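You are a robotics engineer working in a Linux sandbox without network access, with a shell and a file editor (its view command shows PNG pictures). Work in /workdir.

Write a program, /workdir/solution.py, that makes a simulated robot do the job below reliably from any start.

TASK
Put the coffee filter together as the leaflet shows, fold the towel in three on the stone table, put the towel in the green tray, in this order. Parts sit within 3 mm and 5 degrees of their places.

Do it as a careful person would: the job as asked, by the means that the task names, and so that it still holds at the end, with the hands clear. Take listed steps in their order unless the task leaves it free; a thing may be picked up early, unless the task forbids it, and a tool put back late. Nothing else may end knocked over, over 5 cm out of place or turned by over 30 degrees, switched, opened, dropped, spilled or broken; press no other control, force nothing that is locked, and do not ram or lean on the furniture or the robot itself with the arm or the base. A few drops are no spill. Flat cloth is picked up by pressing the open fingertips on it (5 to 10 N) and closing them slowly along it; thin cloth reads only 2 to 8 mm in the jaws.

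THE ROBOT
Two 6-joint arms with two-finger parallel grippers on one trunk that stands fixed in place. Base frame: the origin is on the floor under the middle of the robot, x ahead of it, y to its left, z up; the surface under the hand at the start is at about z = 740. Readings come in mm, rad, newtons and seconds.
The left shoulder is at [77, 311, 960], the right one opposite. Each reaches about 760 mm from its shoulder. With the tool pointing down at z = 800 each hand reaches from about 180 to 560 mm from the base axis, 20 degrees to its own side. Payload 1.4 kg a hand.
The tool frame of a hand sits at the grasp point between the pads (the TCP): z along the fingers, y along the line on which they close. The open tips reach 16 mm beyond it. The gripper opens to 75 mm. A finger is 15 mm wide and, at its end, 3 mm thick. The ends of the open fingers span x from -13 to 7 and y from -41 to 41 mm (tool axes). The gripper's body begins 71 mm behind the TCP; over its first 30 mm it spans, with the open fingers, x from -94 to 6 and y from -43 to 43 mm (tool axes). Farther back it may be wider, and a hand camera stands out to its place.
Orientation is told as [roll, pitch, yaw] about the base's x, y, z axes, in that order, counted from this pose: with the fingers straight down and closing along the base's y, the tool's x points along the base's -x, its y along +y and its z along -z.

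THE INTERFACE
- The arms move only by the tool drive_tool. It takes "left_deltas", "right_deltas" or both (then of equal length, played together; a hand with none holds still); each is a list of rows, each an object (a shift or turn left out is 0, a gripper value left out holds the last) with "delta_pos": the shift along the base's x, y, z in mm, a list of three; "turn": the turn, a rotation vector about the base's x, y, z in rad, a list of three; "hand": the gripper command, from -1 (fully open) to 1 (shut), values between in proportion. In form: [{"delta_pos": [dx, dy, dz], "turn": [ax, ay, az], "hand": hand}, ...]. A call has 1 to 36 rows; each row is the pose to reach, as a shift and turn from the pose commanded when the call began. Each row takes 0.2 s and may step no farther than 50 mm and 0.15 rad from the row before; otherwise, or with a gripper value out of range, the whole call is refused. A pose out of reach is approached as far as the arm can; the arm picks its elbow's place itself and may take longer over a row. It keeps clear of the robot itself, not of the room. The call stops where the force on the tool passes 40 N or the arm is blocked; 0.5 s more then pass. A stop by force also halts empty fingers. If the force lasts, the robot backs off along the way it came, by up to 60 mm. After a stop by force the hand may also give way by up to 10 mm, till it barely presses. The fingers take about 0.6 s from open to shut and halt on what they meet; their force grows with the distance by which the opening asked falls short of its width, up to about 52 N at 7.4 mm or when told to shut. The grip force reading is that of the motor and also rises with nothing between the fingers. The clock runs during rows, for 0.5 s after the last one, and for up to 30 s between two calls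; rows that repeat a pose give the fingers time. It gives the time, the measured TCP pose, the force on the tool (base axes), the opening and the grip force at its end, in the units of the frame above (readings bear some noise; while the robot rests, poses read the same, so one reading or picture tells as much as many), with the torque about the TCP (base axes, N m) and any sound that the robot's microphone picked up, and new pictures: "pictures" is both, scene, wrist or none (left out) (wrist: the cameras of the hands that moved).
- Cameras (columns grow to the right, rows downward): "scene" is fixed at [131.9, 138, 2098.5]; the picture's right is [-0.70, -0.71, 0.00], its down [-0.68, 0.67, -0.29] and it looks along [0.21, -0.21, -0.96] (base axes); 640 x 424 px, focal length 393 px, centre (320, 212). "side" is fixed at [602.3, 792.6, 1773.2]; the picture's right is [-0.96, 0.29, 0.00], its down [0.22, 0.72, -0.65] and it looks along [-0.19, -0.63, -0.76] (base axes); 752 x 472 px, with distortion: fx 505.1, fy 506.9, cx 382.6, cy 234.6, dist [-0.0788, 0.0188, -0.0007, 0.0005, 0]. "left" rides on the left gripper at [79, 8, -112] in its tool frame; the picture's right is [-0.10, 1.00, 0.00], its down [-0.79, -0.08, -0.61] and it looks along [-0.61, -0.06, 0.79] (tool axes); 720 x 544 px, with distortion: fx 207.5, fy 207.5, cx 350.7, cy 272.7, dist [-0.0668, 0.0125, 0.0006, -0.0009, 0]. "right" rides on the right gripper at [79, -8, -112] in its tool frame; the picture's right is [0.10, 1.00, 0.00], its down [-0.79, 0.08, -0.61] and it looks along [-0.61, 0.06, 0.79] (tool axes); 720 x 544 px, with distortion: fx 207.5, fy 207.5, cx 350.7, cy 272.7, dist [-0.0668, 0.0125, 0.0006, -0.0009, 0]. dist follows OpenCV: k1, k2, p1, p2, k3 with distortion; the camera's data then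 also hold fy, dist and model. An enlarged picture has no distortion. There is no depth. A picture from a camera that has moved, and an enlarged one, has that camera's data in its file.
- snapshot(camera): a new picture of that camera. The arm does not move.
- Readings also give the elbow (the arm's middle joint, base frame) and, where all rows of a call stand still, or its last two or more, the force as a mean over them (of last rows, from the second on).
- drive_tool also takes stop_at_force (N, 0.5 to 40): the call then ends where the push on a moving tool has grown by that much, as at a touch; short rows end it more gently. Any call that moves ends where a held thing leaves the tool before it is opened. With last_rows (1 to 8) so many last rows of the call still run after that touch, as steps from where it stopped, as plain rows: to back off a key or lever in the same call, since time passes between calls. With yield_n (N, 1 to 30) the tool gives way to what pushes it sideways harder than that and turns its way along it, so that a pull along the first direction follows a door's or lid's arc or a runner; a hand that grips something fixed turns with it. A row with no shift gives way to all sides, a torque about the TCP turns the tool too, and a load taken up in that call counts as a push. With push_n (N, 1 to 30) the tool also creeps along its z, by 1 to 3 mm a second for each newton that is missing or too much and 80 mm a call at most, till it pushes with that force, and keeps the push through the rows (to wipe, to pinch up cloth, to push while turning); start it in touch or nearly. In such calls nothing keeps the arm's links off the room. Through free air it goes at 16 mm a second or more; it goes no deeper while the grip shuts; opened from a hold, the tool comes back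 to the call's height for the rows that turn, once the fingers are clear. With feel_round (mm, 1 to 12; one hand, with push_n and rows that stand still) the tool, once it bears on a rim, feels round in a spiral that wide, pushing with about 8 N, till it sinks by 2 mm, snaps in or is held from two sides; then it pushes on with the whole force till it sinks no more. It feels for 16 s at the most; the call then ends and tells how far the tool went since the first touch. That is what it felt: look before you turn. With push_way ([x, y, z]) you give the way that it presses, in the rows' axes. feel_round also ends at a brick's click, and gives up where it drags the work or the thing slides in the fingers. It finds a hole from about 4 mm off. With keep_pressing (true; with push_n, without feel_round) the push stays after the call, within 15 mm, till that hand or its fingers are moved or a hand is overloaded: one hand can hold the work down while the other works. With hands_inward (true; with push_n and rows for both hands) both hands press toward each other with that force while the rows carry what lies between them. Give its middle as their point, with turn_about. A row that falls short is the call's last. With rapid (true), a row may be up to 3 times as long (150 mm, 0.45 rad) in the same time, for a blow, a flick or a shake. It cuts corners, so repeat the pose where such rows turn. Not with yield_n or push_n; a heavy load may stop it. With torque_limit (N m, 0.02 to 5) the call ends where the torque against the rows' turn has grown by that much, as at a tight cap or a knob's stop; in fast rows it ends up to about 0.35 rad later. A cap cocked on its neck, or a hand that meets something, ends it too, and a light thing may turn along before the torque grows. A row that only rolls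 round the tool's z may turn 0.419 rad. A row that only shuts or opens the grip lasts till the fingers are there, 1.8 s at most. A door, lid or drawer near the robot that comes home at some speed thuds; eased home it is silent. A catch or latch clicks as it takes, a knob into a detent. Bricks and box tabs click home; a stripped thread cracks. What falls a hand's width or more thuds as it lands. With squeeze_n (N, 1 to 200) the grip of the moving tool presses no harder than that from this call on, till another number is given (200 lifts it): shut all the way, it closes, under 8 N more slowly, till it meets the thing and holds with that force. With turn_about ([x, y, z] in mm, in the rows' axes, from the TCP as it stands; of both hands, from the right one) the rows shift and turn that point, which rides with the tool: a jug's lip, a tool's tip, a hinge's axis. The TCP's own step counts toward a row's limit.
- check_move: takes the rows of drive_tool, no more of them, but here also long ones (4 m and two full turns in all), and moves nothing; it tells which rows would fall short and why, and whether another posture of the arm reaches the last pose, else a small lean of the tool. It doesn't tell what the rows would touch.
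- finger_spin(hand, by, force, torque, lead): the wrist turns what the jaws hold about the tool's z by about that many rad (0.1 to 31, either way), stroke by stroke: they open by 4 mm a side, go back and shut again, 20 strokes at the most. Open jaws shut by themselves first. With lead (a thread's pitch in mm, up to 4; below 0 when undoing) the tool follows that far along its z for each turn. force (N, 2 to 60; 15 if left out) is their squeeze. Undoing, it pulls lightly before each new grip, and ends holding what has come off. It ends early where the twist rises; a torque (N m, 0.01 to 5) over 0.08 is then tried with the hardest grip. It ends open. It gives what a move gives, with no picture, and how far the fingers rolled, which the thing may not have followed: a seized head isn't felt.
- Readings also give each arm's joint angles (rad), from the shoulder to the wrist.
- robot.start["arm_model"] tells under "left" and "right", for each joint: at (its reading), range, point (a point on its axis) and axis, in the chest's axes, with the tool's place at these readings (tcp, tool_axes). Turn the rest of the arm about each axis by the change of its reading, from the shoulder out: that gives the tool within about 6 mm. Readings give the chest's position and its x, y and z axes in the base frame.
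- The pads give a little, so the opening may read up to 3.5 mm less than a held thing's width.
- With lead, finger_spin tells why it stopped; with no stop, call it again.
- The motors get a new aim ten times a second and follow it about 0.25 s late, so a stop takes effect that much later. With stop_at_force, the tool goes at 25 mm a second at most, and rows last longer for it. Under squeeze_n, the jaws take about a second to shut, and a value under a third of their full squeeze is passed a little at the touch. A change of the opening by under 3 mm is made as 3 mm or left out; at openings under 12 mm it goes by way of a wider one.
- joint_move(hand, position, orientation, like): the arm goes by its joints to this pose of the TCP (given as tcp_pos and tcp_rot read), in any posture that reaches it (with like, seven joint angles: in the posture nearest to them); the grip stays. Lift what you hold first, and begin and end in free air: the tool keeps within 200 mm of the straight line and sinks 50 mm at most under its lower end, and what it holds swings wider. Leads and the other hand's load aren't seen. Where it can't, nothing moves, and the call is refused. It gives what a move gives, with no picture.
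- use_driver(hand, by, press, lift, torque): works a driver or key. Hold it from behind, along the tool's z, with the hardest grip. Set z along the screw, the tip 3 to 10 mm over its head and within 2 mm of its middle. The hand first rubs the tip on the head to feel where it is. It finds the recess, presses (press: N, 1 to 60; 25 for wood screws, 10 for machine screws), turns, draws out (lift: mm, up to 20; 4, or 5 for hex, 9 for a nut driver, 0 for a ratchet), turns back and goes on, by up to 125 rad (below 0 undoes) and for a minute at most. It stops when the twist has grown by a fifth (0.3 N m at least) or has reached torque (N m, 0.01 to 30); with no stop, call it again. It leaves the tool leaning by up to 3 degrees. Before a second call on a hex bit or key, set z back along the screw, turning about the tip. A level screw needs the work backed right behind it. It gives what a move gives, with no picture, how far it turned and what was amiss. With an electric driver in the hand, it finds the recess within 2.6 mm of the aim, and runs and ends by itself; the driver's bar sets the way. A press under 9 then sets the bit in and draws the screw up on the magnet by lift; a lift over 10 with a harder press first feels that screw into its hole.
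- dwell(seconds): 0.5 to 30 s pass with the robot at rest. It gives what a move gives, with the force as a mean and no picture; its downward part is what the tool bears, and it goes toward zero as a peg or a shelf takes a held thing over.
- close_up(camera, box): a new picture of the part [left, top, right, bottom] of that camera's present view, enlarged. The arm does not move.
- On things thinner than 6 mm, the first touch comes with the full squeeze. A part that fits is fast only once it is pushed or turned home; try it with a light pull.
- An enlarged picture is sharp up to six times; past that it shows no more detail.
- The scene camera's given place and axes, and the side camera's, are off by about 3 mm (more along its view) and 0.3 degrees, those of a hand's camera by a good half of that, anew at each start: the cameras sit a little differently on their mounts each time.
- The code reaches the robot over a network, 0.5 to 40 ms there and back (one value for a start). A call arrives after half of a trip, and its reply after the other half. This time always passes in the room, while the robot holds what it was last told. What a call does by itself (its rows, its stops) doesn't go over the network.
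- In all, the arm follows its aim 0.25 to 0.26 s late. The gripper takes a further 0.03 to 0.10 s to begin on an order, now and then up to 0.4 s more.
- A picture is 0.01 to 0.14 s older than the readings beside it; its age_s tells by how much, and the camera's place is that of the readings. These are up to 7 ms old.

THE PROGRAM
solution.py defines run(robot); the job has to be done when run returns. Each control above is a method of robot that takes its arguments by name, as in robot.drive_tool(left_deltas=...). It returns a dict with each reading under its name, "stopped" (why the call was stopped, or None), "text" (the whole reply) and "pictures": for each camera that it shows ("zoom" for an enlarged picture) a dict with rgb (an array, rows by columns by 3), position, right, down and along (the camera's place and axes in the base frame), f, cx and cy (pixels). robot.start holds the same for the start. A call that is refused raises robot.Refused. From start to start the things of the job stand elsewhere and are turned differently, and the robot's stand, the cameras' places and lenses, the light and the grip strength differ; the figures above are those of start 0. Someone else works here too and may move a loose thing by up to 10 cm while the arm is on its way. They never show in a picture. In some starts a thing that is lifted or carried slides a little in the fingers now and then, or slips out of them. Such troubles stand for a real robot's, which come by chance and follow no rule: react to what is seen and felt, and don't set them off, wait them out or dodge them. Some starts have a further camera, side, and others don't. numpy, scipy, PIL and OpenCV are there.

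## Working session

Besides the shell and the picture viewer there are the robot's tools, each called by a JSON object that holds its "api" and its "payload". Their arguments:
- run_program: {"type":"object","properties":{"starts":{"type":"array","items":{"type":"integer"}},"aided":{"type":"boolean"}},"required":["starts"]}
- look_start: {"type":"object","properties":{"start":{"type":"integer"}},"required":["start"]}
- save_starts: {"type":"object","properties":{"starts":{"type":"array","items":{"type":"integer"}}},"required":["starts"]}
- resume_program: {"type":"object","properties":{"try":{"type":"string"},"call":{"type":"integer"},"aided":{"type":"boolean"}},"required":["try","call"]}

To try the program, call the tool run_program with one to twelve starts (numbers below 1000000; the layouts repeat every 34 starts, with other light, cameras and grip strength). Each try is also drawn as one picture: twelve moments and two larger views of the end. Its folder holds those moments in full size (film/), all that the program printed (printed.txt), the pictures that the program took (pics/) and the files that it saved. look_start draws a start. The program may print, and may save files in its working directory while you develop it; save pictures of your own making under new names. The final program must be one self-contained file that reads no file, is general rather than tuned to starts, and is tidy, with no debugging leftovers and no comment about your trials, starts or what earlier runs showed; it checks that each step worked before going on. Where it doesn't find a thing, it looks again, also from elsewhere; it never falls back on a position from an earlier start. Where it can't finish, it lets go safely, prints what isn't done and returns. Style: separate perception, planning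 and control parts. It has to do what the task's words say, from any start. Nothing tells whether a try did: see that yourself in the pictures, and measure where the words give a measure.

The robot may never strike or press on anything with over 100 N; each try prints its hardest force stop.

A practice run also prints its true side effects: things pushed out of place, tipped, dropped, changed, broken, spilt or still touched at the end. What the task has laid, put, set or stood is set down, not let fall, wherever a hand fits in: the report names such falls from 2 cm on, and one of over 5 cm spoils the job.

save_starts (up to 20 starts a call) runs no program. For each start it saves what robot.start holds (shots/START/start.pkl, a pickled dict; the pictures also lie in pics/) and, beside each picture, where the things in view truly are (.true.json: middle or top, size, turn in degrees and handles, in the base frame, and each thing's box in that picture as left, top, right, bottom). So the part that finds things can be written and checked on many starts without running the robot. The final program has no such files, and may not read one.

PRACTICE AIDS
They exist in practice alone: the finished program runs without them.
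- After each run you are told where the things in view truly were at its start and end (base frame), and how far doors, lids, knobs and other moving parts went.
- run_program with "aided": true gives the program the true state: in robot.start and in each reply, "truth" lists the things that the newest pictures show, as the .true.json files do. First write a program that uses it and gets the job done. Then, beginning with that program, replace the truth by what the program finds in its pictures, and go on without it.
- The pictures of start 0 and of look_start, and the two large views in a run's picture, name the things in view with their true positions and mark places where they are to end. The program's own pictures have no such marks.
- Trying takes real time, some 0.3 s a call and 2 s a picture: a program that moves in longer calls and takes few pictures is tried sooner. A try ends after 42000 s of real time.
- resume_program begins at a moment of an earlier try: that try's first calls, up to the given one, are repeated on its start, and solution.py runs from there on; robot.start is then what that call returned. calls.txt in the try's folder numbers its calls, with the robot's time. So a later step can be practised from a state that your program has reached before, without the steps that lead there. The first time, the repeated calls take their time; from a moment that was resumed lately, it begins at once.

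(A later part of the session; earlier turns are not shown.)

{"api": "run_program", "payload": {"starts": [122,123,124,125,126,127,128,129,130,131,132,133], "aided": true}}

```text
start 122: the program ran to its end; ended at 183 s after 139 calls; force stops 0; side effects: none; picture: runs/046_start122/film.png
truly, at the start (base frame, mm): plain filter cup middle [465.0, 303.0, 777.0], turned -28.0 degrees; pierced filter chamber middle [340.0, 330.0, 779.0], turned 102.0 degrees; filter plunger middle [297.0, 217.0, 773.0], turned 76.0 degrees; filter lid middle [392.0, 197.0, 761.0], turned -38.0 degrees; towel middle [502.0, -46.0, 761.0], its own corners [[542.0, -58.0, 741.0], [489.0, -134.0, 745.0], [522.0, -134.0, 763.0], [519.0, 75.0, 741.0]], 19% lying open; stone table top [595.0, -50.0, 740.0], turned -90.0 degrees; towel tray top [427.0, -311.0, 744.0], turned -94.0 degrees; coffee filter board middle [403.0, 258.0, 744.0], turned -83.0 degrees; green tray middle [427.0, -311.0, 751.0], turned -94.0 degrees
truly, at the end (base frame, mm): plain filter cup middle [472.0, 177.0, 772.0], turned -12.0 degrees; pierced filter chamber middle [340.0, 330.0, 779.0], turned 102.0 degrees; filter plunger middle [297.0, 217.0, 773.0], turned 76.0 degrees; filter lid middle [424.0, 340.0, 758.0], turned -66.0 degrees; towel middle [502.0, -46.0, 761.0], its own corners [[542.0, -58.0, 741.0], [489.0, -134.0, 745.0], [522.0, -134.0, 763.0], [519.0, 75.0, 741.0]], 19% lying open; stone table top [595.0, -50.0, 740.0], turned -90.0 degrees; towel tray top [427.0, -311.0, 744.0], turned -94.0 degrees; coffee filter board middle [403.0, 258.0, 744.0], turned -83.0 degrees; green tray middle [427.0, -311.0, 751.0], turned -94.0 degrees

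start 123: the program ran to its end; ended at 177 s after 143 calls; force stops 0; side effects: none; picture: runs/046_start123/film.png
truly, at the start (base frame, mm): plain filter cup middle [505.0, 348.0, 777.0], turned 122.0 degrees; pierced filter chamber middle [379.0, 295.0, 782.0], turned -157.0 degrees; filter plunger middle [305.0, 430.0, 771.0], turned 129.0 degrees; filter lid middle [268.0, 295.0, 758.0], turned -113.0 degrees; towel middle [484.0, 71.0, 764.0], its own corners [[532.0, 60.0, 741.0], [515.0, -48.0, 741.0], [507.0, -15.0, 758.0], [495.0, 210.0, 741.0]], 21% lying open; stone table top [595.0, 50.0, 740.0], turned -90.0 degrees; towel tray top [420.0, -183.0, 744.0], turned -88.0 degrees; green tray middle [420.0, -183.0, 751.0], turned -88.0 degrees; coffee filter board middle [432.0, 350.0, 744.0], turned -93.0 degrees
truly, at the end (base frame, mm): plain filter cup middle [505.0, 348.0, 777.0], turned 122.0 degrees; pierced filter chamber middle [397.0, 300.0, 782.0], turned -155.0 degrees; filter plunger middle [301.0, 438.0, 770.0], turned 121.0 degrees; filter lid middle [268.0, 295.0, 758.0], turned -113.0 degrees; towel middle [484.0, 71.0, 764.0], its own corners [[532.0, 60.0, 741.0], [515.0, -48.0, 741.0], [507.0, -15.0, 758.0], [495.0, 210.0, 741.0]], 21% lying open; stone table top [595.0, 50.0, 740.0], turned -90.0 degrees; towel tray top [420.0, -183.0, 744.0], turned -88.0 degrees; coffee filter board middle [432.0, 350.0, 744.0], turned -93.0 degrees; green tray middle [420.0, -183.0, 751.0], turned -88.0 degrees

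start 124: the program ran to its end; ended at 182 s after 141 calls; force stops 0; side effects: none; picture: runs/046_start124/film.png
truly, at the start (base frame, mm): plain filter cup middle [549.0, 227.0, 777.0], turned -105.0 degrees; pierced filter chamber middle [441.0, 234.0, 782.0], turned 107.0 degrees; filter plunger middle [300.0, 336.0, 771.0], turned 175.0 degrees; filter lid middle [278.0, 183.0, 758.0], turned -88.0 degrees; towel middle [459.0, -85.0, 767.0], its own corners [[502.0, -104.0, 741.0], [451.0, -160.0, 741.0], [502.0, -169.0, 756.0], [407.0, -60.0, 799.0]], 15% lying open; stone table top [595.0, -50.0, 740.0], turned -90.0 degrees; towel tray top [420.0, -320.0, 744.0], turned -72.0 degrees; green tray middle [420.0, -320.0, 751.0], turned -72.0 degrees; coffee filter board middle [430.0, 260.0, 744.0], turned -90.0 degrees
truly, at the end (base frame, mm): plain filter cup middle [549.0, 227.0, 777.0], turned -105.0 degrees; pierced filter chamber middle [508.0, 164.0, 771.0], turned 149.0 degrees; filter plunger middle [300.0, 336.0, 771.0], turned 175.0 degrees; filter lid middle [280.0, 185.0, 759.0], turned -81.0 degrees; towel middle [459.0, -85.0, 767.0], its own corners [[502.0, -104.0, 741.0], [451.0, -160.0, 741.0], [502.0, -169.0, 756.0], [407.0, -60.0, 799.0]], 15% lying open; stone table top [595.0, -50.0, 740.0], turned -90.0 degrees; towel tray top [420.0, -320.0, 744.0], turned -72.0 degrees; green tray middle [420.0, -320.0, 751.0], turned -72.0 degrees; coffee filter board middle [430.0, 260.0, 744.0], turned -90.0 degrees

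start 125: the program ran to its end; ended at 193 s after 149 calls; force stops 0; side effects: none; picture: runs/046_start125/film.png
truly, at the start (base frame, mm): plain filter cup middle [553.0, 230.0, 774.0], turned -28.0 degrees; pierced filter chamber middle [332.0, 367.0, 782.0], turned -103.0 degrees; filter plunger middle [265.0, 301.0, 773.0], turned -110.0 degrees; filter lid middle [434.0, 310.0, 761.0], turned 80.0 degrees; towel middle [421.0, -11.0, 763.0], its own corners [[475.0, -23.0, 741.0], [427.0, -109.0, 741.0], [452.0, -87.0, 771.0], [406.0, 109.0, 741.0]], 20% lying open; stone table top [545.0, 0.0, 740.0], turned -90.0 degrees; towel tray top [361.0, -253.0, 744.0], turned -102.0 degrees; coffee filter board middle [400.0, 316.0, 744.0], turned -100.0 degrees; green tray middle [361.0, -253.0, 751.0], turned -102.0 degrees
truly, at the end (base frame, mm): plain filter cup middle [455.0, 224.0, 774.0], turned -55.0 degrees; pierced filter chamber middle [332.0, 370.0, 782.0], turned -102.0 degrees; filter plunger middle [340.0, 294.0, 762.0], turned -36.0 degrees; filter lid middle [434.0, 310.0, 761.0], turned 80.0 degrees; towel middle [421.0, -11.0, 763.0], its own corners [[475.0, -23.0, 741.0], [427.0, -109.0, 741.0], [452.0, -87.0, 771.0], [406.0, 109.0, 741.0]], 20% lying open; stone table top [545.0, 0.0, 740.0], turned -90.0 degrees; towel tray top [361.0, -253.0, 744.0], turned -102.0 degrees; coffee filter board middle [400.0, 316.0, 744.0], turned -100.0 degrees; green tray middle [361.0, -253.0, 751.0], turned -102.0 degrees

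start 126: the program ran to its end; ended at 171 s after 133 calls; force stops 0; side effects: none; picture: runs/046_start126/film.png
truly, at the start (base frame, mm): plain filter cup middle [516.0, 311.0, 777.0], turned 38.0 degrees; pierced filter chamber middle [267.0, 263.0, 782.0], turned -90.0 degrees; filter plunger middle [360.0, 230.0, 771.0], turned -90.0 degrees; filter lid middle [406.0, 310.0, 761.0], turned 94.0 degrees; towel middle [425.0, -60.0, 767.0], its own corners [[469.0, -68.0, 741.0], [435.0, -156.0, 741.0], [451.0, -133.0, 765.0], [351.0, 12.0, 741.0]], 17% lying open; stone table top [545.0, -50.0, 740.0], turned -90.0 degrees; towel tray top [377.0, -311.0, 744.0], turned -83.0 degrees; coffee filter board middle [371.0, 308.0, 744.0], turned -86.0 degrees; green tray middle [377.0, -311.0, 751.0], turned -83.0 degrees
truly, at the end (base frame, mm): plain filter cup middle [516.0, 311.0, 777.0], turned 38.0 degrees; pierced filter chamber middle [298.0, 313.0, 776.0], turned -154.0 degrees; filter plunger middle [360.0, 230.0, 771.0], turned -90.0 degrees; filter lid middle [406.0, 307.0, 761.0], turned 65.0 degrees; towel middle [425.0, -60.0, 767.0], its own corners [[469.0, -68.0, 741.0], [435.0, -156.0, 741.0], [451.0, -133.0, 765.0], [351.0, 12.0, 741.0]], 17% lying open; stone table top [545.0, -50.0, 740.0], turned -90.0 degrees; towel tray top [377.0, -311.0, 744.0], turned -83.0 degrees; coffee filter board middle [371.0, 308.0, 744.0], turned -86.0 degrees; green tray middle [377.0, -311.0, 751.0], turned -83.0 degrees

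start 127: the program ran to its end; ended at 230 s after 174 calls; force stops 0; side effects: none; picture: runs/046_start127/film.png
truly, at the start (base frame, mm): plain filter cup middle [517.0, 305.0, 777.0], turned -135.0 degrees; pierced filter chamber middle [271.0, 292.0, 779.0], turned 89.0 degrees; filter plunger middle [323.0, 214.0, 773.0], turned -86.0 degrees; filter lid middle [416.0, 193.0, 761.0], turned 110.0 degrees; towel middle [495.0, -51.0, 763.0], its own corners [[541.0, -52.0, 741.0], [520.0, -154.0, 741.0], [537.0, -134.0, 766.0], [507.0, 54.0, 741.0]], 22% lying open; stone table top [595.0, -50.0, 740.0], turned -90.0 degrees; towel tray top [403.0, -402.0, 744.0], turned -77.0 degrees; coffee filter board middle [397.0, 234.0, 744.0], turned -80.0 degrees; green tray middle [403.0, -402.0, 751.0], turned -77.0 degrees
truly, at the end (base frame, mm): plain filter cup middle [517.0, 305.0, 777.0], turned -135.0 degrees; pierced filter chamber middle [506.0, 123.0, 768.0], turned 145.0 degrees; filter plunger middle [323.0, 180.0, 762.0], turned -66.0 degrees; filter lid middle [416.0, 193.0, 761.0], turned 110.0 degrees; towel middle [495.0, -51.0, 763.0], its own corners [[541.0, -52.0, 741.0], [520.0, -154.0, 741.0], [537.0, -134.0, 766.0], [508.0, 53.0, 741.0]], 22% lying open; stone table top [595.0, -50.0, 740.0], turned -90.0 degrees; towel tray top [403.0, -402.0, 744.0], turned -77.0 degrees; coffee filter board middle [397.0, 234.0, 744.0], turned -80.0 degrees; green tray middle [403.0, -402.0, 751.0], turned -77.0 degrees

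start 128: the program ran to its end; ended at 183 s after 140 calls; force stops 0; side effects: none; picture: runs/046_start128/film.png
truly, at the start (base frame, mm): plain filter cup middle [471.0, 193.0, 775.0], turned 101.0 degrees; pierced filter chamber middle [300.0, 181.0, 780.0], turned -120.0 degrees; filter plunger middle [266.0, 315.0, 770.0], turned 42.0 degrees; filter lid middle [468.0, 271.0, 761.0], turned 94.0 degrees; towel middle [447.0, -4.0, 765.0], its own corners [[497.0, -13.0, 741.0], [463.0, -102.0, 741.0], [458.0, -91.0, 743.0], [472.0, 127.0, 741.0]], 20% lying open; stone table top [595.0, -50.0, 740.0], turned -90.0 degrees; towel tray top [384.0, -338.0, 744.0], turned -92.0 degrees; green tray middle [384.0, -338.0, 751.0], turned -92.0 degrees; coffee filter board middle [433.0, 269.0, 744.0], turned -86.0 degrees
truly, at the end (base frame, mm): plain filter cup middle [463.0, 170.0, 769.0], turned 103.0 degrees; pierced filter chamber middle [300.0, 181.0, 780.0], turned -120.0 degrees; filter plunger middle [266.0, 315.0, 770.0], turned 42.0 degrees; filter lid middle [414.0, 361.0, 753.0], turned 47.0 degrees; towel middle [447.0, -4.0, 765.0], its own corners [[497.0, -13.0, 741.0], [463.0, -102.0, 741.0], [458.0, -91.0, 743.0], [472.0, 127.0, 741.0]], 20% lying open; stone table top [595.0, -50.0, 740.0], turned -90.0 degrees; towel tray top [384.0, -338.0, 744.0], turned -92.0 degrees; green tray middle [384.0, -338.0, 751.0], turned -92.0 degrees; coffee filter board middle [433.0, 269.0, 744.0], turned -86.0 degrees

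start 129: the program ran to its end; ended at 215 s after 158 calls; force stops 0; side effects: none; picture: runs/046_start129/film.png
truly, at the start (base frame, mm): plain filter cup middle [561.0, 306.0, 777.0], turned 25.0 degrees; pierced filter chamber middle [379.0, 333.0, 779.0], turned 113.0 degrees; filter plunger middle [323.0, 207.0, 773.0], turned 38.0 degrees; filter lid middle [463.0, 280.0, 761.0], turned 111.0 degrees; towel middle [450.0, -65.0, 763.0], its own corners [[494.0, -65.0, 741.0], [452.0, -147.0, 741.0], [484.0, -141.0, 759.0], [450.0, 40.0, 741.0]], 20% lying open; stone table top [595.0, -50.0, 740.0], turned -90.0 degrees; towel tray top [430.0, -336.0, 744.0], turned -86.0 degrees; coffee filter board middle [430.0, 267.0, 744.0], turned -69.0 degrees; green tray middle [430.0, -336.0, 751.0], turned -86.0 degrees
truly, at the end (base frame, mm): plain filter cup middle [561.0, 306.0, 777.0], turned 25.0 degrees; pierced filter chamber middle [382.0, 301.0, 776.0], turned 164.0 degrees; filter plunger middle [306.0, 244.0, 762.0], turned -17.0 degrees; filter lid middle [463.0, 280.0, 761.0], turned 111.0 degrees; towel middle [450.0, -65.0, 763.0], its own corners [[494.0, -65.0, 741.0], [452.0, -147.0, 741.0], [484.0, -141.0, 759.0], [450.0, 40.0, 741.0]], 20% lying open; stone table top [595.0, -50.0, 740.0], turned -90.0 degrees; towel tray top [430.0, -336.0, 744.0], turned -86.0 degrees; green tray middle [430.0, -336.0, 751.0], turned -86.0 degrees; coffee filter board middle [430.0, 267.0, 744.0], turned -69.0 degrees

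start 130: the program ran to its end; ended at 226 s after 159 calls; force stops 0; side effects: none; picture: runs/046_start130/film.png
truly, at the start (base frame, mm): plain filter cup middle [530.0, 286.0, 774.0], turned -143.0 degrees; pierced filter chamber middle [372.0, 346.0, 782.0], turned 97.0 degrees; filter plunger middle [279.0, 380.0, 773.0], turned 71.0 degrees; filter lid middle [486.0, 413.0, 761.0], turned -66.0 degrees; towel middle [454.0, 22.0, 761.0], its own corners [[515.0, 24.0, 741.0], [488.0, -67.0, 741.0], [453.0, -60.0, 786.0], [349.0, 82.0, 768.0]], 24% lying open; stone table top [595.0, 50.0, 740.0], turned -90.0 degrees; towel tray top [416.0, -289.0, 744.0], turned -85.0 degrees; coffee filter board middle [407.0, 350.0, 744.0], turned -83.0 degrees; green tray middle [416.0, -289.0, 751.0], turned -85.0 degrees
truly, at the end (base frame, mm): plain filter cup middle [530.0, 286.0, 774.0], turned -143.0 degrees; pierced filter chamber middle [222.0, 218.0, 768.0], turned -59.0 degrees; filter plunger middle [279.0, 380.0, 773.0], turned 71.0 degrees; filter lid middle [470.0, 318.0, 761.0], turned -111.0 degrees; towel middle [454.0, 22.0, 761.0], its own corners [[515.0, 24.0, 741.0], [488.0, -67.0, 741.0], [453.0, -60.0, 786.0], [349.0, 82.0, 768.0]], 24% lying open; stone table top [595.0, 50.0, 740.0], turned -90.0 degrees; towel tray top [416.0, -289.0, 744.0], turned -85.0 degrees; coffee filter board middle [407.0, 350.0, 744.0], turned -83.0 degrees; green tray middle [416.0, -289.0, 751.0], turned -85.0 degrees

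start 131: the program ran to its end; ended at 183 s after 143 calls; force stops 0; side effects: none; picture: runs/046_start131/film.png
truly, at the start (base frame, mm): plain filter cup middle [311.0, 141.0, 774.0], turned -83.0 degrees; pierced filter chamber middle [217.0, 187.0, 780.0], turned -128.0 degrees; filter plunger middle [274.0, 278.0, 773.0], turned -76.0 degrees; filter lid middle [416.0, 215.0, 761.0], turned 87.0 degrees; towel middle [447.0, -99.0, 768.0], its own corners [[491.0, -118.0, 741.0], [443.0, -190.0, 741.0], [477.0, -168.0, 778.0], [369.0, 13.0, 759.0]], 18% lying open; stone table top [545.0, -100.0, 740.0], turned -90.0 degrees; towel tray top [374.0, -399.0, 744.0], turned -98.0 degrees; coffee filter board middle [381.0, 217.0, 744.0], turned -93.0 degrees; green tray middle [374.0, -399.0, 751.0], turned -98.0 degrees
truly, at the end (base frame, mm): plain filter cup middle [326.0, 128.0, 773.0], turned -77.0 degrees; pierced filter chamber middle [217.0, 187.0, 780.0], turned -128.0 degrees; filter plunger middle [272.0, 275.0, 773.0], turned -75.0 degrees; filter lid middle [416.0, 215.0, 761.0], turned 87.0 degrees; towel middle [447.0, -99.0, 768.0], its own corners [[491.0, -118.0, 741.0], [443.0, -190.0, 741.0], [477.0, -168.0, 778.0], [369.0, 13.0, 759.0]], 18% lying open; stone table top [545.0, -100.0, 740.0], turned -90.0 degrees; towel tray top [374.0, -399.0, 744.0], turned -98.0 degrees; green tray middle [374.0, -399.0, 751.0], turned -98.0 degrees; coffee filter board middle [381.0, 217.0, 744.0], turned -93.0 degrees

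start 132: the program ran to its end; ended at 207 s after 157 calls; force stops 0; side effects: none; picture: runs/046_start132/film.png
truly, at the start (base frame, mm): plain filter cup middle [575.0, 377.0, 775.0], turned -89.0 degrees; pierced filter chamber middle [389.0, 322.0, 782.0], turned 83.0 degrees; filter plunger middle [413.0, 241.0, 771.0], turned 0.0 degrees; filter lid middle [458.0, 314.0, 761.0], turned 83.0 degrees; towel middle [494.0, 34.0, 767.0], its own corners [[540.0, 20.0, 741.0], [498.0, -77.0, 741.0], [522.0, -50.0, 753.0], [460.0, 152.0, 775.0]], 17% lying open; stone table top [595.0, 0.0, 740.0], turned -90.0 degrees; towel tray top [423.0, -274.0, 744.0], turned -87.0 degrees; coffee filter board middle [423.0, 318.0, 744.0], turned -97.0 degrees; green tray middle [423.0, -274.0, 751.0], turned -87.0 degrees
truly, at the end (base frame, mm): plain filter cup middle [575.0, 377.0, 775.0], turned -89.0 degrees; pierced filter chamber middle [519.0, 201.0, 768.0], turned 165.0 degrees; filter plunger middle [413.0, 241.0, 770.0], turned 0.0 degrees; filter lid middle [283.0, 411.0, 758.0], turned -6.0 degrees; towel middle [494.0, 34.0, 767.0], its own corners [[540.0, 20.0, 741.0], [498.0, -77.0, 741.0], [522.0, -50.0, 753.0], [460.0, 152.0, 775.0]], 17% lying open; stone table top [595.0, 0.0, 740.0], turned -90.0 degrees; towel tray top [423.0, -274.0, 744.0], turned -87.0 degrees; coffee filter board middle [423.0, 318.0, 744.0], turned -97.0 degrees; green tray middle [423.0, -274.0, 751.0], turned -87.0 degrees

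start 133: the program ran to its end; ended at 195 s after 148 calls; force stops 0; side effects: none; picture: runs/046_start133/film.png
truly, at the start (base frame, mm): plain filter cup middle [572.0, 208.0, 775.0], turned 61.0 degrees; pierced filter chamber middle [388.0, 262.0, 782.0], turned 98.0 degrees; filter plunger middle [293.0, 330.0, 770.0], turned 46.0 degrees; filter lid middle [553.0, 316.0, 761.0], turned 171.0 degrees; towel middle [422.0, -11.0, 764.0], its own corners [[471.0, -48.0, 741.0], [484.0, -121.0, 741.0], [467.0, -86.0, 773.0], [439.0, 106.0, 741.0]], 21% lying open; stone table top [595.0, -50.0, 740.0], turned -90.0 degrees; towel tray top [403.0, -341.0, 744.0], turned -94.0 degrees; green tray middle [403.0, -341.0, 751.0], turned -94.0 degrees; coffee filter board middle [423.0, 267.0, 744.0], turned -82.0 degrees
truly, at the end (base frame, mm): plain filter cup middle [572.0, 208.0, 775.0], turned 61.0 degrees; pierced filter chamber middle [414.0, 262.0, 782.0], turned 96.0 degrees; filter plunger middle [291.0, 208.0, 758.0], turned 21.0 degrees; filter lid middle [553.0, 316.0, 761.0], turned 171.0 degrees; towel middle [422.0, -11.0, 764.0], its own corners [[471.0, -48.0, 741.0], [484.0, -121.0, 741.0], [467.0, -86.0, 773.0], [439.0, 106.0, 741.0]], 21% lying open; stone table top [595.0, -50.0, 740.0], turned -90.0 degrees; towel tray top [403.0, -341.0, 744.0], turned -94.0 degrees; green tray middle [403.0, -341.0, 751.0], turned -94.0 degrees; coffee filter board middle [423.0, 267.0, 744.0], turned -82.0 degrees
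```

```bash
cd /workdir; ls; wc -l src/*.py; ls runs | tail -30
```

```text
__pycache__
dev
notes
pics
runs
shots
solution.py
src
src_032
src_039
src_044
src_045
start0
    23 src/a_head.py
   282 src/b_geometry.py
   162 src/d_room.py
   115 src/dd_parts.py
   263 src/e_towel.py
   139 src/f_plan.py
   137 src/fa_plan_filter.py
   290 src/fb_plan_towel.py
    61 src/fc_plan_tray.py
   286 src/g_control.py
   120 src/h_job.py
   121 src/k_cloth.py
   380 src/l_filter_job.py
   277 src/m_towel_job.py
    22 src/n_run.py
  2678 total
044_start107
044_start108
044_start96
044_start97
044_start98
044_start99
045_start109
045_start110
045_start111
045_start112
045_start113
045_start114
045_start115
045_start117
045_start118
045_start119
045_start120
045_start121
046_start122
046_start123
046_start124
046_start125
046_start126
046_start127
046_start128
046_start129
046_start130
046_start131
046_start132
046_start133
```

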